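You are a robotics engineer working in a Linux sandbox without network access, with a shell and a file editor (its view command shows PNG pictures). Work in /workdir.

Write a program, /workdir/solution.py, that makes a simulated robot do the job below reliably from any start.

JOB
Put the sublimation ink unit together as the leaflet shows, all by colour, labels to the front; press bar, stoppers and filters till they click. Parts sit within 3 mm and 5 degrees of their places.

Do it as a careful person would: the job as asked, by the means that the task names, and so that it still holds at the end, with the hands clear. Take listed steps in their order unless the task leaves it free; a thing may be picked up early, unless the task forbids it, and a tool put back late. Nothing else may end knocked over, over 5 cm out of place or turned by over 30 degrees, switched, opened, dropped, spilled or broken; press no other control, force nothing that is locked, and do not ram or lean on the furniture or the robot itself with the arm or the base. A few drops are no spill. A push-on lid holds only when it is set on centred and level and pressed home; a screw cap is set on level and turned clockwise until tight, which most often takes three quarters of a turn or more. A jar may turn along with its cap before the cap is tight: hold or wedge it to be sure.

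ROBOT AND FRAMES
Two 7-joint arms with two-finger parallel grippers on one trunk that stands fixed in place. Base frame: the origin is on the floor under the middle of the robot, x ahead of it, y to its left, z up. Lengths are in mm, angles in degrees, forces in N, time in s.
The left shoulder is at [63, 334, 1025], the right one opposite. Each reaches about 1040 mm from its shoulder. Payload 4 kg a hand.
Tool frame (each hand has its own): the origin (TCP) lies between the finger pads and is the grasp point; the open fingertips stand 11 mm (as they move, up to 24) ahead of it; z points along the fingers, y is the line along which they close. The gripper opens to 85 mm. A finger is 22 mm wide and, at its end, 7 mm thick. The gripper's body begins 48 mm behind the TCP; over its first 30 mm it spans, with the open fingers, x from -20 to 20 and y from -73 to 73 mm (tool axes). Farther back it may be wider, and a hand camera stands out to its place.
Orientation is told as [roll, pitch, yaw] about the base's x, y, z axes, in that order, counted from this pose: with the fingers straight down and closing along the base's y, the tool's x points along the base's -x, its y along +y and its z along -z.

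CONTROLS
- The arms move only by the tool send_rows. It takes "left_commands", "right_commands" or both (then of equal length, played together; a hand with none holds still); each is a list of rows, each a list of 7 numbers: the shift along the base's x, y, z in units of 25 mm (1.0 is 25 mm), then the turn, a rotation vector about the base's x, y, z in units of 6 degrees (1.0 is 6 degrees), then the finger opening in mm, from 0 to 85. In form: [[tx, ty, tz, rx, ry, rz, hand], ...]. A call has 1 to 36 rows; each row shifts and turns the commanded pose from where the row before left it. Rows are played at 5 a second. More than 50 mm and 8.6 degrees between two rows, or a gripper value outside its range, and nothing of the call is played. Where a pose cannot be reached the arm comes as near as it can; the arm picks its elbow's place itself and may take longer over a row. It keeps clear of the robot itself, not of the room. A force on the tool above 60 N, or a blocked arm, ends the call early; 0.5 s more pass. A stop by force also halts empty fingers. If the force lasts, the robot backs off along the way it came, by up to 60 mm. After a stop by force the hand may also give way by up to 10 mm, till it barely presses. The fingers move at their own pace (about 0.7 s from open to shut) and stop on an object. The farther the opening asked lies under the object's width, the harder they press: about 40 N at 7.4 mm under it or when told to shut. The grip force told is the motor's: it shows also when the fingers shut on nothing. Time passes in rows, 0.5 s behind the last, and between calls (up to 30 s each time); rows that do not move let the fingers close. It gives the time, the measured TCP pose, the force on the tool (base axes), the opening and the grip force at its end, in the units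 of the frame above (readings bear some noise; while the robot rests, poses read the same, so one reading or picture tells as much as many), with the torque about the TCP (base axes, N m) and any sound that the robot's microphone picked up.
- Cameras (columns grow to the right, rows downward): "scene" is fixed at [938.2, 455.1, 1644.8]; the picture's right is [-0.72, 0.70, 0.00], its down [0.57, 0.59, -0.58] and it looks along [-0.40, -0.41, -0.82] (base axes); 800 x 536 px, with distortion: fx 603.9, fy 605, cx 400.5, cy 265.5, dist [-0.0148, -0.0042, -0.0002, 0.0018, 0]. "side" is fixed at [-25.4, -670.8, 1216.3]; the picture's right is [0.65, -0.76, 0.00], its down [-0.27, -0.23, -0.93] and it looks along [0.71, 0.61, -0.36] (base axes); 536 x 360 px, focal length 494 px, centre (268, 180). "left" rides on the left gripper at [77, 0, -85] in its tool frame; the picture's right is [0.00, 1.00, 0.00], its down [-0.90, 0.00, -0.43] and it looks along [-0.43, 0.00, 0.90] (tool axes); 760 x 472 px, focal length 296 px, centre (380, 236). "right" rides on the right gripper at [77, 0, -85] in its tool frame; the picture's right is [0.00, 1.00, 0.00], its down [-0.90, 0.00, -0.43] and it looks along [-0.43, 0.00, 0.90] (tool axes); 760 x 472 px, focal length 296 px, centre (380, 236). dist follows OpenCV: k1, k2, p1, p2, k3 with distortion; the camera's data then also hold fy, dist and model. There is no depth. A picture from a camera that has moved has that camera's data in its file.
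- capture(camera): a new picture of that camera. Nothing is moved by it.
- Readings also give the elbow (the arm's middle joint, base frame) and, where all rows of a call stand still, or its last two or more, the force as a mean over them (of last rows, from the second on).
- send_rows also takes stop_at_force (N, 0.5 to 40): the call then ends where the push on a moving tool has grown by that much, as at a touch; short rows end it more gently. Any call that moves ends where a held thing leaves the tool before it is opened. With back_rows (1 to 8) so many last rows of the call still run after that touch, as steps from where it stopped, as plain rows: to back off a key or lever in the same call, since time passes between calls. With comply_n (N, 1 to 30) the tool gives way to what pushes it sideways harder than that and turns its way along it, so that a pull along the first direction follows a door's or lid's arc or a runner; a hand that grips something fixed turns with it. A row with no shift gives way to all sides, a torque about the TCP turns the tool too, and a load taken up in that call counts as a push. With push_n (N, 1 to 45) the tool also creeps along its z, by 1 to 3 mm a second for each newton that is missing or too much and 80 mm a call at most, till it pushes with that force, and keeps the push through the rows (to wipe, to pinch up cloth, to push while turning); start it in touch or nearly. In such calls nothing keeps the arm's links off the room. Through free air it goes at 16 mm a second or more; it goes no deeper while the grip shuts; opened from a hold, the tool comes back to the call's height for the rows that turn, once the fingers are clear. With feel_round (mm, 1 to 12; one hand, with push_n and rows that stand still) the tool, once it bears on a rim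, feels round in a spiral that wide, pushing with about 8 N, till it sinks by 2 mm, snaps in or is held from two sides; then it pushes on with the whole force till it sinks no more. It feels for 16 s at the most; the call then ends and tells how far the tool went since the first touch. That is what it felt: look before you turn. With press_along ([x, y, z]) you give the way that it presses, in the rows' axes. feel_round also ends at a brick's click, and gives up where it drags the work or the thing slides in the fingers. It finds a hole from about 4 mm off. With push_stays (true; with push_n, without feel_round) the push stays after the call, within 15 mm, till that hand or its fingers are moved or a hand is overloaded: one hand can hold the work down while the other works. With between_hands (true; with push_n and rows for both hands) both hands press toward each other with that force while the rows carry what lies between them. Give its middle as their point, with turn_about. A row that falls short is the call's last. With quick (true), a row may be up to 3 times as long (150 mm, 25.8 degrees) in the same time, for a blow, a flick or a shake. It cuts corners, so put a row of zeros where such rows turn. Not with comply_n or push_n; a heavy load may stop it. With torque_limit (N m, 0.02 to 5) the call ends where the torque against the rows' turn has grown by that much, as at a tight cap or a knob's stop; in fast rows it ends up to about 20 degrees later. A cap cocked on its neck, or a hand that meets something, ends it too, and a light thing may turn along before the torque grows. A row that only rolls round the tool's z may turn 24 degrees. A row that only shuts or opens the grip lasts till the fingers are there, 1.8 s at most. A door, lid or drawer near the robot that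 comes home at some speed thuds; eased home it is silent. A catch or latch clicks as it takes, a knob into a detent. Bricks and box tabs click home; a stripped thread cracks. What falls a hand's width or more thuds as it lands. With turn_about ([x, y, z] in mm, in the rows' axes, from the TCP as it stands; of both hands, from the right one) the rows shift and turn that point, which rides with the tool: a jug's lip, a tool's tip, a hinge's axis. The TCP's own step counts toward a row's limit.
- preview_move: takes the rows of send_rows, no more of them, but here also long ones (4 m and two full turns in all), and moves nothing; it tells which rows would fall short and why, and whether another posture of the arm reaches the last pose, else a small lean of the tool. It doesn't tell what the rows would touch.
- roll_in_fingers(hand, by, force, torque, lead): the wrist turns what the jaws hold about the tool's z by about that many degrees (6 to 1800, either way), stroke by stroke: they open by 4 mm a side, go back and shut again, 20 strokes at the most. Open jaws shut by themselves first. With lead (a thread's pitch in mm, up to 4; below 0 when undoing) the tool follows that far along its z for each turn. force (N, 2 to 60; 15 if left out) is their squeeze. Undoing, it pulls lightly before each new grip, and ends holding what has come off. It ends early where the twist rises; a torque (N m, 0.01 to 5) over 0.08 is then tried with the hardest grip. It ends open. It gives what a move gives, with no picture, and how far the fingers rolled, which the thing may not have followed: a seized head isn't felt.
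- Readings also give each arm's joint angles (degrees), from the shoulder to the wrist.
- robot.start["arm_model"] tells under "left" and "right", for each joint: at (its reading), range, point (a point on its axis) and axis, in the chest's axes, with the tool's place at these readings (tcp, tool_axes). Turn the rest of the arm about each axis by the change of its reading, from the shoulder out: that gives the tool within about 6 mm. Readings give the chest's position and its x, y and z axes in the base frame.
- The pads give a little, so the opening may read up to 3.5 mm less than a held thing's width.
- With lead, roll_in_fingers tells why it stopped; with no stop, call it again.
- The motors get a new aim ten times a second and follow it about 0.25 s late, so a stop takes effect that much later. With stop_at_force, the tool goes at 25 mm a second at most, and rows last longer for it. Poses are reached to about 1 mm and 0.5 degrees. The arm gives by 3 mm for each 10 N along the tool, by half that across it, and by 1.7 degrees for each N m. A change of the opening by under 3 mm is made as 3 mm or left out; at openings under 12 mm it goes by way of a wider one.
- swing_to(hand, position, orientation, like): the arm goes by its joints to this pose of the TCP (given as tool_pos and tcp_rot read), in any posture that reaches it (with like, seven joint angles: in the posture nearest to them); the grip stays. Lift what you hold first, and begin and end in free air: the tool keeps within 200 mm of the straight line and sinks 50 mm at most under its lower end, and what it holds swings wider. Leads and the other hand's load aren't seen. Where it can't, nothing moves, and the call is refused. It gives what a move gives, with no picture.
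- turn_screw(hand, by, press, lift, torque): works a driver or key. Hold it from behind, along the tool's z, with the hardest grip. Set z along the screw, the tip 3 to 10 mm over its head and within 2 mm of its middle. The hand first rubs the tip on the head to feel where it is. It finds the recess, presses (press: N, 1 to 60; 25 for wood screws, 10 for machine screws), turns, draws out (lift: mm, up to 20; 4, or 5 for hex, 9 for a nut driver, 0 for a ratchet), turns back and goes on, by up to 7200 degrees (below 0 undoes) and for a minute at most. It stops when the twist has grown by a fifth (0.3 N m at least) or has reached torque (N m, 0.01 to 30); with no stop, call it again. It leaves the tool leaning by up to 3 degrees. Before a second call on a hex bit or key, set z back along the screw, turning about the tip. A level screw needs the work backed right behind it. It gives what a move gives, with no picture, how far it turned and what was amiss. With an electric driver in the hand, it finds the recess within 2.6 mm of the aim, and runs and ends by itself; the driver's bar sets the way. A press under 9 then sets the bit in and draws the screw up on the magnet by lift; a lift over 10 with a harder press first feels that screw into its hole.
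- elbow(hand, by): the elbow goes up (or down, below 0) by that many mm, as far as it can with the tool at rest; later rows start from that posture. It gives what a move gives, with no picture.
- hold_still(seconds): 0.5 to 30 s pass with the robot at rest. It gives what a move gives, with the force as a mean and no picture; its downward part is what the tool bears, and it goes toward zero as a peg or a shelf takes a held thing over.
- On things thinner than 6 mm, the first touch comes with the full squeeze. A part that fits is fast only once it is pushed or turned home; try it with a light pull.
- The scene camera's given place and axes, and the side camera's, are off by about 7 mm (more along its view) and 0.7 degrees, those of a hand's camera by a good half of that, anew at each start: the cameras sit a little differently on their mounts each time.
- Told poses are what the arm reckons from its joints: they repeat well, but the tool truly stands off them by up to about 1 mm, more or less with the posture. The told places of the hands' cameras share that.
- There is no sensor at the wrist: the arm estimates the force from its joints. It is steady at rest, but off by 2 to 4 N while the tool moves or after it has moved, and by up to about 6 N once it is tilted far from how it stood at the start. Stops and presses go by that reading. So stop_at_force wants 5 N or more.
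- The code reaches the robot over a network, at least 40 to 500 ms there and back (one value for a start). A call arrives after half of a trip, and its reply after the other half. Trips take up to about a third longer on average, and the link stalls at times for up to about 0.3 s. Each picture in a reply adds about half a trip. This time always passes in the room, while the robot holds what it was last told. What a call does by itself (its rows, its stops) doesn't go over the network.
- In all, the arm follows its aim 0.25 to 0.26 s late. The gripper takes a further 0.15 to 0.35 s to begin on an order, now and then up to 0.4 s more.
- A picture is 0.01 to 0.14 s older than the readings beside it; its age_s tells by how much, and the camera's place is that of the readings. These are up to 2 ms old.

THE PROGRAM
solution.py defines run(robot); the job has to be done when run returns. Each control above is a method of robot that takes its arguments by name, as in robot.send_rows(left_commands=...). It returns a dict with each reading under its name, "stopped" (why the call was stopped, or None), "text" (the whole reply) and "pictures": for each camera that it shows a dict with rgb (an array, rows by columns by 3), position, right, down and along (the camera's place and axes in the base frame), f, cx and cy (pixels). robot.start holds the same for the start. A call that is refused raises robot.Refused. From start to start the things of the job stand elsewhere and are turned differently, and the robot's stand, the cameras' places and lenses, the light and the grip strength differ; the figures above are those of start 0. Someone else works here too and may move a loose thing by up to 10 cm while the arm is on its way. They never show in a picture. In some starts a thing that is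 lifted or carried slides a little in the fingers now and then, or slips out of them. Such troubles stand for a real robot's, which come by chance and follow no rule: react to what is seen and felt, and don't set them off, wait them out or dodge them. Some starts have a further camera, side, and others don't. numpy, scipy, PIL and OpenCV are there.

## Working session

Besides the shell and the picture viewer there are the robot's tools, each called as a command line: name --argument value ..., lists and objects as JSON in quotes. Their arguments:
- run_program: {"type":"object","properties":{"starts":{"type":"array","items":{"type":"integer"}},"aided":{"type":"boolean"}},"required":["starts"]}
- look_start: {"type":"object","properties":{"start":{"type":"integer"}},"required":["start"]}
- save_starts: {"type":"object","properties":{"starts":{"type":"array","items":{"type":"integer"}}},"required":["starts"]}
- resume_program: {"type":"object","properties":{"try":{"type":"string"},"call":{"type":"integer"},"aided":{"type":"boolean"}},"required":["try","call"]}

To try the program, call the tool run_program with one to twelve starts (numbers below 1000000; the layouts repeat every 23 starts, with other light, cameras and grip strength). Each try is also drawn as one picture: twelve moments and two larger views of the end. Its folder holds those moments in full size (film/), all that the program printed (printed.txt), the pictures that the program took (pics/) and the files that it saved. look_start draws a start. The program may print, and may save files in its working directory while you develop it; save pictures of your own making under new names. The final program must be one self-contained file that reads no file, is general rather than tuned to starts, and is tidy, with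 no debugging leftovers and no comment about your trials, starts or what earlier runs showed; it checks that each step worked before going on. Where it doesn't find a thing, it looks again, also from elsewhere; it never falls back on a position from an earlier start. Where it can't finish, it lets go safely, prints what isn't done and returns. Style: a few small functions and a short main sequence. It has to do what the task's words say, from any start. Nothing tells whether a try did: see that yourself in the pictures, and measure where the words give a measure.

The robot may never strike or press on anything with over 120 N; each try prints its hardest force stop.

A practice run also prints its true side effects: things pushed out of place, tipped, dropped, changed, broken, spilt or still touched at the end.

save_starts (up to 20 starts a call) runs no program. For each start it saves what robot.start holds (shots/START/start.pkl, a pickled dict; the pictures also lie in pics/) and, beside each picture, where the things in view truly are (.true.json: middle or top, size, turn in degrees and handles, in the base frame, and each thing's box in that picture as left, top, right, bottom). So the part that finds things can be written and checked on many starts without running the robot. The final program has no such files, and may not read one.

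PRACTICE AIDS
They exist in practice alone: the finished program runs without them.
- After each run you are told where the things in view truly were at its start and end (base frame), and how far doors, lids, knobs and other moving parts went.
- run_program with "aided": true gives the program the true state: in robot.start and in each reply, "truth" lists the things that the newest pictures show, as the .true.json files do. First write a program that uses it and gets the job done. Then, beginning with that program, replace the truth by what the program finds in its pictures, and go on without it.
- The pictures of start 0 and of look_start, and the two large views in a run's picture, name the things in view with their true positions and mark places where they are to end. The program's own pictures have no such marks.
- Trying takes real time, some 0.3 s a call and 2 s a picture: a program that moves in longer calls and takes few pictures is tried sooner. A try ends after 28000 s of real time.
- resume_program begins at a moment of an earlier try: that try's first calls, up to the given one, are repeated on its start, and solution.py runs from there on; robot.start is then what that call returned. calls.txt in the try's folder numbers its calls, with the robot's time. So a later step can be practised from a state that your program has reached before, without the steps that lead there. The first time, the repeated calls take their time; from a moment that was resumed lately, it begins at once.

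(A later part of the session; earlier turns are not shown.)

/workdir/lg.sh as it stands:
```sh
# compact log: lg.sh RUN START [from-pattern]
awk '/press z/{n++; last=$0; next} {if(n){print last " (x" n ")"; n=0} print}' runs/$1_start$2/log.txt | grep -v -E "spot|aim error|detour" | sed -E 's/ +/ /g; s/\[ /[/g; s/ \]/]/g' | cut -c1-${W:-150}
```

```bash
cd /workdir && W=150 sh lg.sh 034 135 | sed -n '/black tank plan/,$p' | head -8; grep -B9 -A3 -m1 -E "left the|leaves|slip|held thing" runs/034_start135/moves.txt | cut -c1-190; W=150 sh lg.sh 034 137 | sed -n '/cyan stopper plan/,$p' | grep -v -E "inspect black stopper( \| 0.0.*)?$" | head -64
```

```text
black tank plan left cost 9.3 34 12 lean 20 tilt 20>20 final t 390
 w41 sighting black tank | 0.72 err [-0.6 -0.2 0.] 0.1 moved [0.5 0.1 0.] 0.1
TROUBLE black tank it slipped out of the fingers
 w44 inspect black tank | 0.25 err [-162.6 130.3 760.] 114.7 | 0.24 (788 114) | 0.18 (793 180)
black tank sweep right [54.9 2.8 0.] tilt 47
 w47 inspect black tank | 0.08 err [-150.1 157. 760.] 90.6 | 0.07 (797 9) | 0.07 (797 81)
TROUBLE black tank the black tank was not found
 w66 inspect black tank | 0.16 err [-39. -418.3 760.] 117.4 | 0.16 (869 115) | 0.15 (1007 151)
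w40 l t 390.4 p [535.2 328.  955.4] aim-p [-0.5  0.1  0.1] F [1.2 1.  1.6] gap 85.2 ff 0.0 q [0, 14, 0, 116, 0, 26, 0] 
w41 l t 395.9 p [535.2 328.  955.4] aim-p [-0.5  0.1  0.1] F [1.3 0.9 1.6] gap 46.5 ff 0.1 q [0, 14, 0, 116, 0, 26, 0] 
w41 l t 399.8 p [615.9 326.4 939.9] aim-p [-0.3  0.   0.1] F [-0.1 -0.1  0.6] gap 46.5 ff 0.1 q [-9, 30, -1, 91, -19, 47, 58] 
w41 l t 401.0 p [615.4 328.4 900.2] aim-p [-0.1 -0.1 -0.5] F [0.8 0.4 0.5] gap 46.5 ff 0.1 q [-10, 33, -3, 94, -20, 41, 60] 
w42 l t 402.4 p [616.  328.2 880. ] aim-p [-0.3  0.2 -0.3] F [0.2 0.9 1.2] gap 46.5 ff 0.1 q [-10, 34, -3, 96, -21, 38, 62] 
w42 l t 404.4 p [616.  328.9 849.7] aim-p [-0.3 -0.5  0. ] F [-0.8  0.5  1.2] gap 46.5 ff 0.0 q [-11, 37, -4, 97, -22, 33, 63] 
w42 l t 406.1 p [615.9 329.  849.5] aim-p [-0.2 -0.6  0.2] F [-0.2  0.7  1.3] gap 34.0 ff 30.3 q [-11, 37, -4, 97, -22, 33, 63] 
w42 l t 407.4 p [615.8 328.5 899.8] aim-p [-0.1 -0.1 -0.1] F [ 1.1  0.1 -1.8] gap 34.0 ff 30.5 q [-9, 33, -2, 94, -21, 41, 61] 
w42 l t 409.2 p [ 615.7  328.4 1000.4] aim-p [ 0.   0.  -0.7] F [ 0.2 -0.7 -1.3] gap 34.0 ff 29.7 q [-8, 26, 0, 85, -18, 56, 55] 
w42 l t 411.4 p [ 686.9  251.8 1007.1] aim-p [0. 0. 0.] F [ 0.3 -1.5  0.5] gap 25.2 ff 0.2 q [2, 36, 0, 66, -10, 64, 32] {'stopped': 'stopped (left hand): the held thing left the tool; the c
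w42 l t 412.4 p [ 686.5  251.8 1006.8] aim-p [0.4 0.  0.3] F [1.3 0.7 0.7] gap 25.2 ff 0.0 q [3, 36, 0, 66, -10, 64, 31] {'heard': 'thud, thud'}
w42 l t 413.8 p [ 686.5  251.8 1006.7] aim-p [0.4 0.  0.4] F [1.4 0.8 0.7] gap 31.2 ff 0.1 q [3, 36, 0, 66, -10, 64, 32] 
w42 l t 414.8 p [ 686.5  251.8 1006.7] aim-p [0.4 0.  0.4] F [1.3 0.8 0.7] gap 31.2 ff 0.0 q [3, 36, 0, 66, -10, 64, 32] 
cyan stopper plan left cost 7.9 14 12 lean 35 tilt 55>35 final t 653
 w65 sighting cyan stopper | 0.52 err [0.2 2.1 0.6] 0.2 moved [1.5 3.9 0.6] 0.3
 w66 hold cyan stopper | 0.49 err [-4.9 -1.1 1.3] 2.8 moved [-1. 0.3 -1.6] 2.8
 w66 sighting holder | 0.58 err [-2.7 -0.3 -0.6] 0.3 moved [-1.6 0.1 -0.6] 0.3
 w67 hold cyan stopper | 0.51 err [-5.1 -1.1 0.7] 3.1 moved [0. -0.4 0.1] 0.1
 w67 sighting holder | 0.54 err [-1.9 -0.7 -0.6] 0.8 moved [0.8 -0.4 -0.6] 0.5
 sunk to 8.7 [0.7 0.1 0.4]
 sunk to 8.8 [0.1 -0.2 0.6]
 felt to 2.2 [-1.2 -0.6 -1.3] None
 w68 hold cyan stopper | 0.56 err [-4.3 -0.2 1.3] 1.9 moved [-0.4 1.1 1.7] 3.2
 w68 sighting holder | 0.56 err [-2.4 -0.4 -0.5] 0.5 moved [-0.5 0.3 -0.5] 0.3
 w69 hold cyan stopper | 0.57 err [-4.6 0. 1.] 0.5 moved [-0.6 -0.3 -0.9] 2.2
 w69 sighting holder | 0.50 err [-0.9 -0.6 -0.8] 0.2 moved [1.5 -0.2 -0.8] 0.4
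 sunk to 8.1 [-0.5 -0.4 1.7]
 sunk to 8.1 [-0.8 -0.5 1.4]
 felt to 3.5 [0. 1.2 0.] None
 w70 hold cyan stopper | 0.60 err [-5.4 -0.8 0.6] 1.4 moved [-1. 0.5 0.3] 3.5
 w70 sighting holder | 0.53 err [-1.7 -0.6 -0.9] 0.1 moved [-0.8 0. -0.9] 0.3
 w71 hold cyan stopper | 0.59 err [-5.6 -0.3 0.9] 1.2 moved [-0.4 0.3 0.2] 0.9
 w71 sighting holder | 0.53 err [-1.9 -0.7 -0.4] 0.9 moved [-0.2 -0. -0.4] 1.0
 sunk to 7.7 [0.5 0.5 1.7]
 sunk to 7.9 [0. -0.5 1.9]
 felt to 3.1 [-1.8 -0.5 -0.4] None
TROUBLE cyan stopper it did not go in
 w88 inspect cyan stopper | 0.46 err [-1.3 -0.5 0.] 89.3 | 0.17 (3 115)
cyan stopper plan left cost 3.9 14 12 lean 90 tilt 0>90 final t 924
 w89 sighting cyan stopper | 0.60 err [-0.3 0. 0.8] 89.6 moved [1. 0.6 0.8] 0.4
 w90 hold cyan stopper | 0.41 err [-3.1 -2.2 -2.9] 2.8 moved [0.3 0.1 0.] 2.8
 w90 sighting holder | 0.52 err [-4.1 -2.2 -2.6] 0.2 moved [-1.8 -0.7 -2.6] 0.2
 w91 hold cyan stopper | 0.49 err [-3.4 -3.1 -3.4] 0.8 moved [-0.2 -1.1 -0.7] 2.8
 w91 sighting holder | 0.54 err [-4.6 -1.8 -3.] 0.0 moved [-0.5 0.4 -3.] 0.2
 sunk to 1.5 [2. -1.9 6.5]
 press z -3.3 aim -17.5 [0.5 -0.8 22.5] snap drift 1.5 (x6)
 w94 inspect black stopper | 0.50 err [-1.8 0.1 0.] 0.5 | 0.15 (2 34) | 0.09 (9 86)
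black stopper plan left cost 13.1 20 12 lean 90 tilt 10>30 [574.9 139.4 767.] t 1000
 w95 sighting black stopper | 0.27 err [-1. 0.4 1.] 0.8 moved [0.8 0.3 1.] 0.3
TROUBLE black stopper it slipped out of the fingers
 w98 inspect black stopper | 0.14 err [150.7 59.4 0.] 44.4 | 0.05 (164 25) | 0.04 (165 107)
 w101 inspect black stopper | 0.32 err [-2.2 -0.9 -0.] 91.2 | 0.11 (3 124) | 0.08 (3 68)
black stopper plan right cost 3.8 14 12 lean 90 tilt 0>90 final t 1073
 w102 sighting black stopper | 0.04 err [-16.6 -29.8 0.7] 76.9 moved [2.6 0. 0.7] 2.8
TROUBLE black stopper the black stopper is not where it was
 w121 inspect black stopper | 0.42 err [-1.8 -0.1 0.] 88.3 | 0.41 (2 94) | 0.08 (3 124)
black stopper plan right cost 10.9 14 12 lean 135 tilt 45>45 [656.9 280.6 767.] t 1241
 w122 sighting black stopper | 0.32 err [-2.1 -2.4 0.5] 90.5 moved [-0.3 -2.3 0.5] 2.2
TROUBLE black stopper the fingers met something
 w125 inspect black stopper | 0.43 err [-1.5 -0.1 0.] 89.4 | 0.40 (2 94)
black stopper plan left cost 11.1 14 12 lean 50 tilt 41>50 final t 1303
 w126 sighting black stopper | 0.35 err [-0.9 1.7 0.5] 89.4 moved [0.5 1.8 0.5] 0.1
 w127 hold black stopper | 0.46 err [-3.8 -1.2 0.2] 3.0 moved [-1.1 0.3 -1.6] 1.5
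 w127 sighting holder | 0.48 err [-1.4 -1. -0.2] 0.1 moved [0.3 -1.1 -0.2] 0.2
 w128 hold black stopper | 0.37 err [-4.2 -0.9 -0.5] 2.2 moved [-0.3 -0.7 0.1] 0.9
 w128 sighting holder | 0.53 err [-0.5 -1.4 -0.] 0.1 moved [0.9 -0.4 -0.] 0.0
 sunk to 7.2 [0.8 0.5 1.1]
 sunk to 7.4 [0.5 -0.3 1.3]
TROUBLE black stopper it slipped out of the fingers
 w148 inspect black stopper | 0.12 err [-200.1 376.8 -7.9] 34.0 | 0.11 (537 34) | 0.09 (531 77)
 w154 inspect black stopper | 0.17 err [-201.4 -48.8 4.1] 34.1 | 0.08 (194 50) | 0.08 (230 146)
 w157 inspect black stopper | 0.18 err [-31.4 -3.5 32.6] 78.4 | 0.14 (38 146) | 0.13 (35 97)
 w165 inspect black stopper | 0.14 err [175.7 186.8 -7.9] 84.7 | 0.07 (250 85) | 0.03 (445 107)
TROUBLE black stopper the black stopper was not found
 w188 inspect black stopper | 0.15 err [138.1 -133.3 -7.9] 122.1 | 0.12 (182 107) | 0.07 (191 60)
TROUBLE black stopper the black stopper was not found
 w210 inspect black stopper | 0.12 err [-227.1 264.9 -7.9] 69.9 | 0.04 (348 146) | 0.03 (349 83)
```

```bash
cd /workdir && wc -l src/*.py && cat src/g_job.py
```

```text
  207 src/a_geom.py
  200 src/b_fit.py
  185 src/c_find.py
   90 src/d_bench.py
   77 src/d_grip.py
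  147 src/e_hand.py
  256 src/f_move.py
  420 src/g_job.py
 1582 total
# ---------------------------------------------------------------- looking about

HIGH_EYES = [(x, y, 1190) for x, y in ((540, 300), (720, 300), (720, 100), (540, 100), (540, -280), (720, -280), (720, -80), (540, -80))]
LOW_EYES = [(x, y, 1000) for x, y in ((540, -170), (700, -150), (700, 0), (540, -20), (540, 130), (710, 150), (710, 300), (540, 280))]
SURE = {"holder": .25, "block": .25, "tank": .2, "bar": .25, "stopper": .2, "filter": .2}  # the least rating to believe


def vantage(bench, hand, eye, focus):
    """The tool pose that brings the camera nearest to eye with ease, and its cost. The back of the table is looked at aslant."""
    shifts, slant = spots([0, -40, -80], [0, -40, 40, -80, 80], [0, 30, 60, 100, 150]), max(focus - 820, 0) / 5
    eye = eye - X * (eye[2] - TABLE) * np.tan(np.radians(slant))
    poses = np.array([hand.facing(eye + shift, np.clip((eye[0] + shift[0] - focus) / 8, 0, 15) - slant) for shift in shifts])
    costs = awkwardness(bench, hand, poses, hand_balls(85)) * 2 + np.linalg.norm(shifts, axis=1) / 30
    return poses[costs.argmin()], costs.min()


def look_round(bench, eyes, hands, focus=600):
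    """Views from these places, all by the one of the hands that suits them best; focus is the x of interest."""
    hands = [hand for hand in hands if not hand.load] or [hand for hand in bench.hands if not hand.load]
    stops = {hand: [vantage(bench, hand, eye, focus) for eye in eyes] for hand in hands}
    hand = min(hands, key=lambda hand: sum(min(cost, 50) for _, cost in stops[hand]) - hand.outward * (eyes[:, 1].mean() - 40) / 50)
    views = []
    for index, (pose, cost) in enumerate(stops[hand]):
        hand.opening = 40.0 if index % 2 and not hand.mount.any() else 85.0
        if cost < 20:
            with contextlib.suppress(NoWay):
                travel(bench, hand, pose)
                views.append(hand.look())
    return views


def look_at(bench, name, pose):
    """Views of a thing from close by and from different sides."""
    centre = middle(SHAPES[name[0]], pose)
    eyes = [(20, -115, 190), (-100, 0, 190), (20, 115, 190)] if name[0] in PLUGS else [(-45, -55, 260), (25, 0, 260), (-45, 55, 260)]
    return look_round(bench, RANDOM.normal(centre + eyes, [8, 8, 0]), bench.hands, centre[0])


def survey(bench, troubles):
    """Look over the whole table; note where the things that are still loose seem to be."""
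    (left, right), jitter = bench.hands, 25 * bool(troubles)
    high = [look_round(bench, RANDOM.normal(eyes, [jitter, jitter, 0]), [hand]) for eyes, hand in ((HIGH_EYES[:4], left), (HIGH_EYES[4:], right))]
    fresh = not left.mount.any()
    for hand, views in zip(bench.hands, high * fresh):
        views.append(hand.first_view)
        hand.mount[:] = camera_mount(views)
    views = [view for views in high for view in views[:4]]
    loose = [name for name in [HOLDER, BLOCK, BAR, *TANKS, *itertools.product(PLUGS[::-1], COLOURS)]
             if name not in bench.done + [hand.name() for hand in bench.hands]]
    bench.things = {name: pose for name, pose in bench.things.items() if name not in loose[1:]}
    spot(bench, [name for name in loose if name[0] not in PLUGS], views)
    if HOLDER not in bench.things:
        raise Trouble("the holder was not found")
    for own in high * fresh:
        adjust(own, [(SHAPES[name[0]], pose) for name, pose in bench.things.items() if name != BAR])
    bench.chart(views)
    for eyes, hand in ((LOW_EYES[:4], right), (LOW_EYES[4:], left)):
        views += look_round(bench, RANDOM.normal(eyes, [jitter, jitter, 0]), [hand])
    spot(bench, [name for name in loose if name[0] in PLUGS], views)
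    bench.chart(views[:8])


def spot(bench, names, views):
    for name in names:
        found = find(name, views, bench.others(name, *bench.done * (name == HOLDER)))
        bench.leads[name] = [pose for _, pose in found[:4]]
        if found and found[0][0] > SURE[name[0]] * .6:
            bench.place(name, found[0][1])
        report('spot', name, found)  #D


def around(name, pose, reach):
    cell = 1 if name[0] in PLUGS else CELL
    return np.mgrid[-reach:reach:cell, -reach:reach:cell].transpose(1, 2, 0) + pose[:2, 3].round()


def haunts(bench, name, troubles):
    """Where to look for a thing, as (pose at the level it would rest on, reach): where it was or seemed to be,
    and for a plug that may have fallen, the tops of the block and the unit, and at last the back of the table."""
    leads = [bench.things[name]] if name in bench.things else []
    leads += [lead for lead in bench.leads.pop(name, []) if all(distance(lead, other) > 60 for other in leads)]
    places = [(frame([*lead[:2, 3], TABLE]), 130 if name[0] in PLUGS else 230) for lead in leads[:3]]
    if name[0] in PLUGS and name in bench.handled:
        places += [(bench.things[base] @ frame(point), reach) for base, point, reach in LEDGES if base in bench.things]
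        places += [(frame([950, y, TABLE]), 130) for y in np.arange(bench.wall - 120, -250, -210) if troubles > 1]
    return places


def inspect(bench, name, troubles=0):
    """Make sure of a thing's pose from close by. After several troubles, the likeliest pose has to do."""
    best, pose = 0, None
    for place, reach in haunts(bench, name, troubles):
        views, level = look_at(bench, name, place), place[2, 3] - TABLE
        found = find(name, views, bench.others(name), around(name, place, reach), level) if views else []
        report('inspect', name, found)  #D
        share = found[0][0] / (.28 if level else SURE[name[0]]) if found else 0
        if share > best:
            best, pose = share, found[0][1]
        if best > 1:
            break
    if best < (.75 if troubles > 2 else 1):
        raise Trouble(f"the {title(name)} was not found")
    bench.place(name, pose)


def sighting(bench, name, pose, view):
    """The thing's pose as found in one view, or None if it is not about at this pose.
    The holder is found together with the parts that are mounted on it."""
    spin, parts = 0 if name[0] in PLUGS and pose[2, 2] > .9 else 2, bench.done * (name == HOLDER)
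    shape = np.vstack([SHAPES[name[0]]] + [SHAPES[part[0]] + [0, *mounting(part)[:3, 3], 0, 0, 0] for part in parts])
    found, score = locate(shape, pose, view, (2, 2, 1.2, 0, 0, spin), bench.others(name, *parts) + bench.loads())
    report('sighting', name, [(score, found)], pose)  #D
    return found if score > (.25 if name == ("stopper", "black") else .35) else None


def confirm(bench, hand, name, view):
    """A thing's pose as this hand sees it; it has to be about where it was. The arm's own error
    shows as a change of height, which counts for this hand only."""
    pose = sighting(bench, name, bench.things[name], view)
    if pose is None:
        raise Trouble(f"the {title(name)} is not where it was")
    bench.place(name, raised(pose, bench.things[name][2, 3] - pose[2, 3]))
    return pose


def in_place(bench, name, views):
    """Whether one of the views shows the part in its place."""
    seat = bench.seat(name)
    poses = (sighting(bench, name, seat, view) for view in views)
    return any(pose is not None and distance(pose, seat) < 4.5 for pose in poses)


def check_hold(bench, hand, view):
    """Measure how the load sits in the fingers; tells whether it was seen there. A plug is too small to tell its distance."""
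    name, hold = hand.load
    sigma = (1.8, 1, .7, .5, 2, .5) if name[0] in PLUGS else (2.5, 1, 2.5, .5, 3, .5)
    pose, score = locate(SHAPES[name[0]], hand.pose @ hold, view, sigma, bench.others(name), hand.pose @ frame(turn=Y * -38))
    report('hold', name, [(score, pose)], hand.pose @ hold)  #D
    seen = score > (.25 if name[0] in PLUGS else .4)
    hand.load = name, inverse(hand.pose) @ pose if seen else hold
    return seen


# ---------------------------------------------------------------- taking and putting

ENTRY = {"tank": RIM - FLOOR, "bar": 9, "stopper": STEM, "filter": STEM}  # how far each part goes in


def title(name):
    return " ".join(filter(None, name[::-1]))


def take(bench, name, plan):
    hand, spin = plan.hand, inverse(bench.things[name]) @ plan.pick
    hand.opening = float(plan.width + plan.slack)
    travel(bench, hand, raised(plan.pick @ plan.grip, HOVER))
    pick = confirm(bench, hand, name, hand.look()) @ spin
    tool = pick @ plan.grip
    hand.move(raised(tool, 30))
    for _ in range(2):
        if hand.pose[2, 3] > tool[2, 3] + 2.5:
            hand.move(tool, stop_at_force=8)
    if hand.pose[2, 3] > tool[2, 3] + 3.5:
        raise Trouble("the fingers met something")
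    hold = inverse(plan.grip)
    hold[[0, 2], 3] = (inverse(hand.pose) @ pick)[[0, 2], 3]
    if name[0] in PLUGS and pick[2, 2] < .9:
        hold[2, 3] -= 1  # closing fingers draw a lying plug in a little
    hand.grip(plan.width - 9)
    if not -3.5 < hand.gap - plan.width < 2:
        raise Trouble("the fingers did not close on it")
    hand.load = name, hold
    bench.handled.append(name)
    hand.move(raised(hand.aim, HOVER))


def aim_at(bench, hand, base, within):
    """From one look at the load and at the thing base: the tool pose that sets the load at its
    place within that thing, and whether the load was seen."""
    view = hand.look()
    seen = check_hold(bench, hand, view)
    return confirm(bench, hand, base, view) @ within @ inverse(hand.load[1]), seen


def line_up(bench, hand, base, within, entry, offset):
    """Bring the load over its place, looking twice on the way down; returns the tool pose that sets it there."""
    tool, seen = bench.things[base] @ within @ inverse(hand.load[1]), False
    travel(bench, hand, raised(tool, entry + (66 if hand.name() in TANKS else 35)))
    for height in (entry + 8, entry + 3):
        tool, seen_now = aim_at(bench, hand, base, within)
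        tool, seen = nudged(tool, offset), seen or seen_now
        if not seen:
            raise Trouble("it has shifted in the fingers")
        hand.move(raised(tool, height))
    return tool


def sink(hand, tool, slack):
    """Lower the load till it is in or bears on something; returns by how much it has stopped short."""
    free = hand.force[2]
    for _ in range(2):
        if hand.pose[2, 3] > tool[2, 3] + (slack if hand.force[2] < free + 3 else 7):
            hand.move(raised(tool, -1), step=10, stop_at_force=8)
            log('   sunk to %.1f' % (hand.pose[2, 3] - tool[2, 3]), hand.force)  #D
    return hand.pose[2, 3] - tool[2, 3]


def feel_in(bench, hand, base, within, level):
    """Feel round for the hole; tells whether the tool has come under that level, with a plug seen in the hole and not beside it."""
    start = hand.pose  #D
    hand.play([hand.aim] * 2, push_n=12, feel_round=3, press_along=[0, 0, -1])
    log('   felt to %.1f' % (hand.pose[2, 3] - level), (hand.pose - start)[:3, 3], (hand.reply['stopped'] or '')[30:60], hand.reply.get('heard'))  #D
    hand.settle()
    if hand.pose[2, 3] > level or hand.name()[0] not in PLUGS:
        return hand.pose[2, 3] < level
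    tool, seen = aim_at(bench, hand, base, within)
    log('   miss %.1f' % np.linalg.norm(np.cross((tool - hand.pose)[:3, 3], hand.sight())), seen)  #D
    return seen and np.linalg.norm(np.cross((tool - hand.pose)[:3, 3], hand.sight())) < 2.8


def insert(bench, hand, base, within, entry, slack):
    """Bring the load into its place within the thing base; returns the tool pose that was aimed at.
    The height at which it meets a rim tells by how much the camera has misjudged its distance."""
    offset, clicks = np.zeros(3), hand.clicks
    for _ in range(3):
        tool = line_up(bench, hand, base, within, entry, offset)
        short, sight = sink(hand, tool, slack), hand.sight()
        level = tool[2, 3] + np.clip(short - 3.5, slack + .3, slack + 3)
        if short < slack or hand.clicks > clicks or feel_in(bench, hand, base, within, level) or hand.clicks > clicks:
            return tool
        offset += sight * sight[2] / (sight[2] ** 2 + .2) * np.clip(short - entry, -4, 4)
    raise Trouble("it did not go in")


def press(hand, force, give):
    """Press straight down, a little harder each time, till it clicks. Gives up at that force, or
    when the tool has sunk by more than give. Returns the greatest force."""
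    start, clicks, most = hand.pose, hand.clicks, 0
    for _ in range(20):
        hand.play([raised(hand.aim, -2.5)] * 2)
        most, (*drift, rise) = max(most, hand.force[2]), (hand.pose - start)[:3, 3]
        log('   press z %.1f aim %.1f' % (rise, (hand.aim - start)[2, 3]), hand.force, hand.reply.get('heard'), 'drift %.1f' % np.hypot(*drift))  #D
        if hand.clicks > clicks or most > force or rise < -give:
            break
        if np.hypot(*drift) > 4:
            raise Trouble("it tips over")
    hand.move(hand.pose)
    return most


def let_go(hand, slack):
    hand.move(hand.pose)
    hand.load = None
    hand.grip(max(hand.gap + slack, 13))
    hand.move(raised(hand.aim, HOVER))


def push_home(bench, name):
    """Press on a part from above with the shut fingertips; tells whether it clicked."""
    hand, tool = plan_push(bench, name)
    hand.opening, clicks = 0.0, hand.clicks
    travel(bench, hand, raised(tool, 30))
    hand.move(raised(tool, -8), step=5, stop_at_force=8)
    log('   push', hand.side, 'tilt %.0f touch %.1f' % (np.degrees(np.arccos(-tool[2, 2])), hand.pose[2, 3] - tool[2, 3]))  #D
    if hand.clicks == clicks and hand.reply["stopped"]:
        press(hand, 45, 6)
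    hand.move(raised(hand.aim, 30))
    return hand.clicks > clicks


def put(bench, hand, target):
    """Bring the load to its place and press it home."""
    kind, _ = name = hand.name()
    entry, clicks = ENTRY[kind] - (target - bench.seat(name))[2, 3], hand.clicks
    tool = insert(bench, hand, HOLDER, inverse(bench.things[HOLDER]) @ target, entry, 3.2 if kind in PLUGS else 4)
    if kind != "tank" and hand.clicks == clicks:
        if press(hand, 35, 2.5 + np.clip(hand.pose[2, 3] - tool[2, 3], 1, 4)) < 6 and hand.clicks == clicks:
            raise Trouble("it met nothing")
    let_go(hand, 5)
    bench.things[name] = bench.seat(name)
    clicked = kind != "tank" and hand.clicks > clicks
    if not (clicked or in_place(bench, name, [hand.look()]) or in_place(bench, name, look_at(bench, name, bench.seat(name)))):
        raise Trouble("it is not in its place")
    bench.done.append(name)
    if kind != "tank" and not clicked:
        bench.unclicked.append(name)


def stand_in_block(bench, hand, target):
    name, within = hand.name(), inverse(bench.things[BLOCK]) @ raised(target, -DROP)
    insert(bench, hand, BLOCK, within, STEM, DROP + 1)
    let_go(hand, 12)
    bench.things[name] = bench.things[BLOCK] @ within


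def set_down(bench, hand, target):
    """Lower the load by feel till it rests on the table, and let go."""
    name, tool = hand.name(), target @ inverse(hand.load[1])
    tool = raised(tool, TABLE - lowest(tool[None], hand.bulk())[0])
    travel(bench, hand, raised(tool, 35))
    hand.move(raised(tool, -6), step=3, stop_at_force=6)
    let_go(hand, 12)
    bench.things[name] = target


def sweep(bench, name):
    """Push a part out of a corner, and find it again."""
    hand, tool, way = plan_sweep(bench, name)
    log(title(name), 'sweep', hand.side, way, 'tilt %.0f' % np.degrees(np.arccos(-tool[2, 2])))  #D
    hand.opening = 0.0
    travel(bench, hand, raised(tool, HOVER))
    if not hand.move(tool, step=5, stop_at_force=7):
        hand.move(nudged(tool, way), step=3, stop_at_force=7)
    hand.move(raised(hand.aim, HOVER))
    inspect(bench, name)


def shift(bench, name, troubles, final):
    """One move of a part: to its place, or to a spot on the way there."""
    plan = plan_move(bench, name, troubles, final)
    if plan is None:
        sweep(bench, name)
        return
    log(title(name), 'plan', plan.hand.side, 'cost %.1f' % plan.cost, plan.width, plan.slack, 'lean %.0f tilt %.0f>%.0f' % tuple(np.degrees(np.arccos(np.clip(-(p @ plan.grip)[2, 2], -1, 1))) for p in (np.eye(4), plan.pick, plan.target)), 'final' if plan.final else plan.target[:3, 3], 't %.0f' % max(h.reply['clock'] for h in bench.hands))  #D
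    take(bench, name, plan)
    if plan.final:
        put(bench, plan.hand, plan.target)
    elif name[0] in PLUGS and plan.target[2, 2] > .9:
        stand_in_block(bench, plan.hand, plan.target)
    else:
        set_down(bench, plan.hand, plan.target)


def empty_hands(bench):
    for hand in bench.hands:
        if hand.load:
            set_down(bench, hand, plan_drop(bench, hand))


def back_off(bench, name):
    """Rise out of trouble. What was in hand may now lie under it."""
    for hand in bench.hands:
        if not hand.parked:
            bench.leads.setdefault(name, []).append(hand.pose)
            with contextlib.suppress(Trouble):
                hand.settle()
                hand.grip(hand.opening if hand.load else hand.gap + 6)
            hand.move(overhead(bench, hand, hand.aim, hand.bulk(), None))


def install(bench, name, final, troubles):
    """Bring a part to its place, or if not final, only to an open spot."""
    if troubles:
        back_off(bench, name)
        if troubles % 2 == 0 or bench.loads():
            survey(bench, troubles)
    empty_hands(bench)
    inspect(bench, name, troubles)
    for _ in range(5):
        shift(bench, name, troubles, final)
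        if name in bench.done or not final:
            return
    raise Trouble("it could not be turned the right way")


def make_click(bench, name, troubles):
    if troubles:
        back_off(bench, name)
    if not push_home(bench, name):
        raise Trouble("it did not click")
    bench.unclicked.remove(name)


def persist(step, bench, *arguments, tries=3):
    """Try a step till it goes without trouble; tells whether it did."""
    for troubles in range(tries):
        try:
            step(bench, *arguments, troubles)
            return True
        except (Trouble, bench.hands[0].robot.Refused) as trouble:
            print(f"{title(arguments[0]) if arguments else step.__name__}: {trouble}")
            log('TROUBLE', title(arguments[0]) if arguments else '', trouble)  #D
    return False


def assemble(bench):
    for name in ORDER[5:]:
        if name in bench.things and hemmed_in(bench, name):
            persist(install, bench, name, False)
    for name in ORDER:
        if not persist(install, bench, name, True, tries=8):
            return
        if name in bench.unclicked:
            persist(make_click, bench, name)
    persist(review, bench, tries=2)


def review(bench, troubles):
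    """Look the finished unit over; only the parts that are seen in their places count as done."""
    views = look_at(bench, HOLDER, bench.things[HOLDER])
    bench.done = [name for name in bench.done if in_place(bench, name, views)]


def withdraw(bench, troubles):
    """Set down what is still in hand and move both hands clear."""
    empty_hands(bench)
    for hand in bench.hands:
        park(bench, hand)


def run(robot):
    bench = Bench([Hand(robot, side) for side in ("left", "right")])
    dev_start(bench)  #D
    if persist(survey, bench):
        assemble(bench)
    persist(withdraw, bench)
    missing = [name for name in ORDER if name not in bench.done or name in bench.unclicked]
    print("Not done: " + ", ".join(map(title, missing)) if missing else "The unit is assembled.")
```

```bash
cd /workdir && cat src/f_move.py
```

```text
# ---------------------------------------------------------------- getting about

HEADROOM = TABLE + 150  # the height over which hand and load travel


def leeway(bench, hand, track, spheres, name):
    """For each row of joint angles: the gaps to known things, to clutter and to the table."""
    tools, arm = hand.arm(track)
    known, clutter = bench.room(tools, spheres, name)
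    other = bench.hands[hand is bench.hands[0]].nook_arm
    known = np.min([known, bench.from_wall(arm[:5]).min(0) - 55, np.linalg.norm(arm[:, :, None] - other, axis=3).min((0, 2)) - 170], 0)
    return np.c_[known, np.minimum(clutter, bench.from_clutter(arm[:5]).min(0) - 55), lowest(tools, spheres) - TABLE]


def awkwardness(bench, hand, tools, spheres, name=None):
    """The cost of each tool pose by reach and room; infinite where the hand cannot be."""
    joints, cost = hand.postures(tools)
    cost[(lowest(tools, spheres) < TABLE - .7) | (lowest(tools, spheres[spheres[:, 2] < -40]) < TABLE + 5)] = np.inf
    chosen = np.flatnonzero(np.isfinite(cost))
    if len(chosen):
        known, clutter, _ = leeway(bench, hand, joints[chosen], spheres, name).T
        cost[chosen] += np.where(known > -1, 8 / np.maximum(known, .3), np.inf) + np.maximum(15 - clutter, 0) ** 2 / 25
    return cost


def overhead(bench, hand, pose, spheres, name):
    """The pose raised straight up into free air, as far as reach and room allow."""
    need = max(HEADROOM - lowest(pose[None], spheres)[0], 0)
    poses = np.array([raised(pose, rise) for rise in np.arange(0, need + 10, 10)])
    gaps = bench.from_wall(placed(poses, spheres)) - spheres[:, 3]
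    fine = np.isfinite(hand.postures(poses)[1]) & (gaps.min(1) >= min(gaps[0].min(), 10))
    return poses[np.cumprod(fine[1:]).sum()]


def levelled(pose, load):
    """The tool pose turned so that a tank in the hand stands upright."""
    if not load or load[0][0] != "tank":
        return pose
    up = (pose @ load[1])[:3, 2]
    axis = np.cross(up, Z)
    return nudged(pose, turn=axis / (np.linalg.norm(axis) + 1e-9) * np.degrees(np.arccos(np.clip(up[2], -1, 1))))


def route(bench, hand, first, last, spheres, load, rounds=1):
    """Joint angles to swing through from first to last: straight, or else by a detour. None if there is no way."""
    name = load and load[0]
    upright = name in TANKS and (hand.links(np.array([first, last]))[0] @ load[1])[:, 2, 2].min() > .95
    wanted = np.minimum(leeway(bench, hand, np.array([first, last]), spheres, name).min(0) - 3, [20, 20, 110])
    for spread in np.tile(np.linspace(0, 40, 200), rounds):
        corners_ = [first, last]
        if spread:
            via = (first + last) / 2 + spread * RANDOM.normal([0, -.3, 0, 0, 0, 0, 0], [.5, .25, 0, .5, .7, .7, 1])
            tool = levelled(hand.links(via[None])[0][0], load)
            via = hand.postures(tool[None])[0][0] if upright else via
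            if hand.strain(via) > 2 or tool[2, 3] > 1400:
                continue
            corners_.insert(1, via)
        stops = np.vstack([first] + [np.linspace(start, end, int(max(abs(end - start) / ([45] * 6 + [130]))) + 2)[1:]
                                     for start, end in itertools.pairwise(corners_)])
        track = np.vstack([np.linspace(start, end, 9) for start, end in itertools.pairwise(stops)])
        if upright and (hand.links(track)[0] @ load[1])[:, 2, 2].min() < .93:
            continue
        if (leeway(bench, hand, track, spheres, name) >= wanted).all():
            if spread: log('   detour %.0f' % spread)  #D
            return stops[1:]
    return None


def travel(bench, hand, goal):
    """Bring the hand to a pose by way of free air, after the other hand has made room."""
    for other in bench.hands:
        if other is not hand and not other.parked:
            park(bench, other)
    go(bench, hand, goal)


def leave_wall(bench, hand):
    """Where the elbow is close to the wall, turn the whole arm away from it before anything else."""
    track = hand.joints - np.outer(np.arange(0, 50, 5), hand.signs * np.eye(7)[0])
    gaps = bench.from_wall(hand.arm(track)[1][:5]).min(0) - 55
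    if gaps[0] < -25:
        hand.swing(track[np.minimum(gaps, 0).argmax()])


def go(bench, hand, goal):
    spheres, hand.parked = hand.bulk(), False
    hand.move(overhead(bench, hand, hand.aim, spheres, hand.name()))
    leave_wall(bench, hand)
    over = overhead(bench, hand, goal, spheres, hand.name())
    stops = route(bench, hand, hand.joints, hand.postures(over[None])[0][0], spheres, hand.load, rounds=6)
    if stops is None:
        raise NoWay("there is no free way")
    for joints in stops:
        hand.swing(joints)
    hand.move(goal)


def park(bench, hand):
    poses = np.array([levelled(nudged(hand.nook, Z * rise, Z * yaw), hand.load) for rise in (0, -50, -100) for yaw in (0, 45, -45, 90, -90, 180)])
    go(bench, hand, poses[(hand.postures(poses)[1] + np.arange(len(poses)) / 5).argmin()])
    hand.parked = True


# ---------------------------------------------------------------- planning a move

SLACKS = {12: 0, 6: 1.5}  # how much wider than a thing the fingers may open to take it, and at what cost
HOVER, DROP = 50, 2.5  # how high the hand waits over a thing, and how far a plug may drop into the block
SWEEP = 55  # how far the fingertips go to push a thing out of a corner
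EASY, REGRIP = 9, 3  # the cost up to which a move is made at once, and that of setting a thing down on the way
Plan = collections.namedtuple("Plan", "cost hand grip width slack pick target final")


def alike(kind, pose):
    """The frames in which a thing of this kind lies just as it does in this one."""
    spins = range(0, 360, 10) if kind in PLUGS else (0, 180) if kind == "bar" else (0,)
    return np.array([pose @ frame(turn=Z * spin) for spin in spins])


def stances(bench, hand, name, poses, ways, slack):
    """For each grip (rows) and each pose of the thing (columns): the cost of the hand being there."""
    costs = np.full((len(ways), len(poses)), np.inf)
    tools = poses @ np.array([grip for grip, _, _ in ways])[:, None]
    for width in {width for _, width, _ in ways}:
        chosen = (abs(tools[..., 2, 1]) < .2) & (tools[..., 2, 2] < .1) & np.array([[other == width] for _, other, _ in ways])
        costs[chosen] = 0
        for rise in (0, HOVER):
            if chosen.any():
                here = awkwardness(bench, hand, raised(tools[chosen], rise), hand_balls(width + slack), name)
                costs[chosen] = np.maximum(costs[chosen], here)
                chosen &= np.isfinite(costs)
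    return costs + 6 * abs(tools[..., 2, 1])


def seats(bench, name):
    """Poses at which to let go of a part in its place, and their costs: a tank may slide down the last bit."""
    if name[0] == "tank":
        return np.array([raised(bench.seat(name), rise) for rise in (0, 6, 12, 18)]), np.array([0, .7, 1.5, 3])
    return alike(name[0], bench.seat(name)), 0


def clearings(bench, name, rest):
    """Poses in which a thing that rests like this can be set down for a while: turned all ways at the most open spots of the table."""
    poses, centred = [], nudged(rest, [*-middle(SHAPES[name[0]], rest)[:2], 0])
    cells = np.dstack([GRID, np.full(GRID.shape[:2], TABLE)])
    space = np.min([bench.from_things(name), bench.from_clutter(cells), bench.from_wall(cells) - 60, GRID[..., 0] - bench.front], 0)
    merit = np.minimum(space, 130 if name == BAR else 70) - np.linalg.norm(GRID - [580, 130], axis=2) / 12 - np.maximum(GRID[..., 0] - 660, 0)
    for _ in range(3):
        spot = GRID.reshape(-1, 2)[merit.argmax()]
        merit[np.linalg.norm(GRID - spot, axis=2) < 100] -= 100
        poses += [frame([*spot, 0], Z * yaw) @ centred for yaw in range(0, 360, 24)]
    return poses


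def stopovers(bench, name):
    """Where a part can wait to be taken another way: on the table, or a plug upright in a free hole of the block."""
    kind, now = name[0], bench.things[name]
    turn, height, _ = RESTS[kind][0]
    poses = [] if kind in PLUGS and now[2, 2] > .9 else clearings(bench, name, frame(Z * (TABLE + height), turn))
    if kind not in PLUGS and now[2, 2] < .9:
        poses += clearings(bench, name, now)
    if kind in PLUGS and BLOCK in bench.things:
        poses += [raised(hole, DROP) for hole in holes(kind, bench.things[BLOCK])
                  if all(distance(hole, pose) > 15 for pose in bench.things.values())]
    return np.array([alike(kind, pose) for pose in poses])


def options(bench, name, targets, places, final):
    """Plans for the cheapest ways to take a thing and to put it at one of the targets, grip by grip."""
    ways, starts, plans = grips(name[0]), alike(name[0], bench.things[name]), []
    for (hand, costs), (slack, extra) in itertools.product(zip(bench.hands, places), SLACKS.items()):
        for (grip, width, cost), pick, place in zip(ways, stances(bench, hand, name, starts, ways, slack), costs):
            plans += [Plan(cost + extra + pick[i] + place[j], hand, grip, width, slack, starts[i], targets[j], final)
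                      for i, j in itertools.product(pick.argsort()[:2], place.argsort()[:2])]
    return [plan for plan in plans if np.isfinite(plan.cost)]


def hemmed_in(bench, name):
    """Whether a plug will be hard to get at once the parts before it are in their places."""
    later, ways = bench.ahead(name), grips(name[0])
    return min(stances(later, hand, name, alike(name[0], later.things[name]), ways, max(SLACKS)).min() for hand in bench.hands) > 6


def plan_move(bench, name, whim, final=True):
    """The best way to bring a part to its place, or else to a spot from which that is easier. None if there is no way."""
    kind, ways, later = name[0], grips(name[0]), bench.ahead(name)
    targets, extra = seats(later, name)
    places = [stances(later, hand, name, targets, ways, 1) + extra for hand in bench.hands]
    plans = options(bench, name, targets, places, True) if final else []
    rests = stopovers(bench, name)
    if min([plan.cost for plan in plans], default=np.inf) > EASY and len(rests):
        stays = np.array([stances(bench, hand, name, np.concatenate(rests), ways, max(SLACKS)) for hand in bench.hands])
        visits = stays.reshape(*stays.shape[:2], *rests.shape[:2]).min(3)
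        taking = visits + np.array([cost for _, _, cost in ways])[:, None]
        onward = (taking + np.min(places, 2)[..., None]).min((0, 1))
        onward = np.minimum(onward, (taking + (visits / 2 + onward + REGRIP).min(2)[..., None]).min((0, 1))).clip(0, 40)
        plans += options(bench, name, np.concatenate(rests), stays / 2 + onward.repeat(rests.shape[1]) + REGRIP, False)
    for plan in sorted(plans, key=lambda plan: plan.cost + RANDOM.uniform(0, whim))[:25]:
        load = name, inverse(plan.grip)
        spheres = load_balls(kind, load[1], plan.width)
        ends = [overhead(bench, plan.hand, raised(end @ plan.grip, HOVER), spheres, name) for end in (plan.pick, plan.target)]
        if route(bench, plan.hand, *plan.hand.postures(np.array(ends))[0], spheres, load) is not None:
            return plan
    return None


def plan_sweep(bench, name, count=3000):
    """A hand, its pose behind a thing that cannot be taken, and the way to push it into the open with the shut fingertips."""
    pose, body, spheres = bench.things[name], balls(SHAPES[name[0]]), hand_balls(0)
    centre, ways = middle(SHAPES[name[0]], pose), turns(Z, RANDOM.uniform(0, 360, count)).apply(X)
    behind = ((centre - apply(pose, body[:, :3])) @ ways.T + body[:, 3:]).max(0) + RANDOM.uniform(10, 22, count)
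    leans = Rotation.from_euler("ZYZ", RANDOM.uniform(0, [360, 50, 360], (count, 3)), degrees=True).as_matrix()
    tools = np.array([pinch(centre - way * back, -lean[:, 2], lean[:, 1], 0) for way, back, lean in zip(ways, behind, leans)])
    heights = RANDOM.uniform(2, min(13, 2 * body[:, 3].max() - 4), count)
    tools[:, 2, 3] += lowest(pose[None], body) + heights - lowest(tools, spheres)

    def pushed(poses, share):
        return np.array([nudged(start, way * share) for start, way in zip(poses, ways * SWEEP)])

    gaps = [np.minimum(*bench.room(pushed([pose] * count, share), body, name)) for share in (.2, .5, 1)]
    costs = np.where(np.min(gaps, 0) > -3, 80 / np.maximum(gaps[-1], 1), np.inf) + heights / 4
    costs = np.tile(costs + np.maximum(bench.front + 60 - centre[0] - ways[:, 0] * SWEEP, 0), (2, 1))
    for hand, cost in zip(bench.hands, costs):
        for poses, moving in ((tools, None), (raised(tools, HOVER), None), (pushed(tools, .5), name), (pushed(tools, 1), name)):
            cost[np.isfinite(cost)] += awkwardness(bench, hand, poses[np.isfinite(cost)], spheres, moving) / 2
    which, index = cheapest(costs, "there is no way to take it")
    return bench.hands[which], tools[index], ways[index] * SWEEP


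def cheapest(costs, trouble):
    if not np.isfinite(costs.min()):
        raise Trouble(trouble)
    return np.unravel_index(costs.argmin(), costs.shape)


def plan_drop(bench, hand):
    """Where on the table the load can be left as it sits in the hand."""
    name, hold = hand.load
    targets = np.array([pose for rest in clearings(bench, name, bench.things[name]) for pose in alike(name[0], rest)])
    costs = stances(bench, hand, name, raised(targets, 4), [(inverse(hold), round(hand.gap), 0)], 1)[0]
    return targets[cheapest(costs, "there is no place to set it down")]


def plan_push(bench, name):
    """A free hand and its pose for pushing down on a part with the shut fingertips."""
    top, tools = apply(bench.things[name], Z * height_of(SHAPES[name[0]])), []
    leans = np.array(list(itertools.product((0, 12, 24, 36), range(0, 360, 15), (-1, 1))))
    for lean, yaw, side in leans:
        ahead, closing, across = apply(frame(turn=Z * yaw) @ frame(turn=Y * lean), [-Z, Y * side, X])
        tools.append(pinch(top - across * 8 * bool(lean), ahead, closing, 0))
    tools = np.array(tools)
    costs = np.array([np.maximum(*(awkwardness(bench, hand, raised(tools, rise), hand_balls(0), name) for rise in (-3, 30)))
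                      + leans[:, 0] / 8 + abs(hand.postures(tools)[0] - hand.joints).max(1) / 150 for hand in bench.hands])
    which, index = cheapest(costs, "it cannot be pressed")
    return bench.hands[which], tools[index]
```

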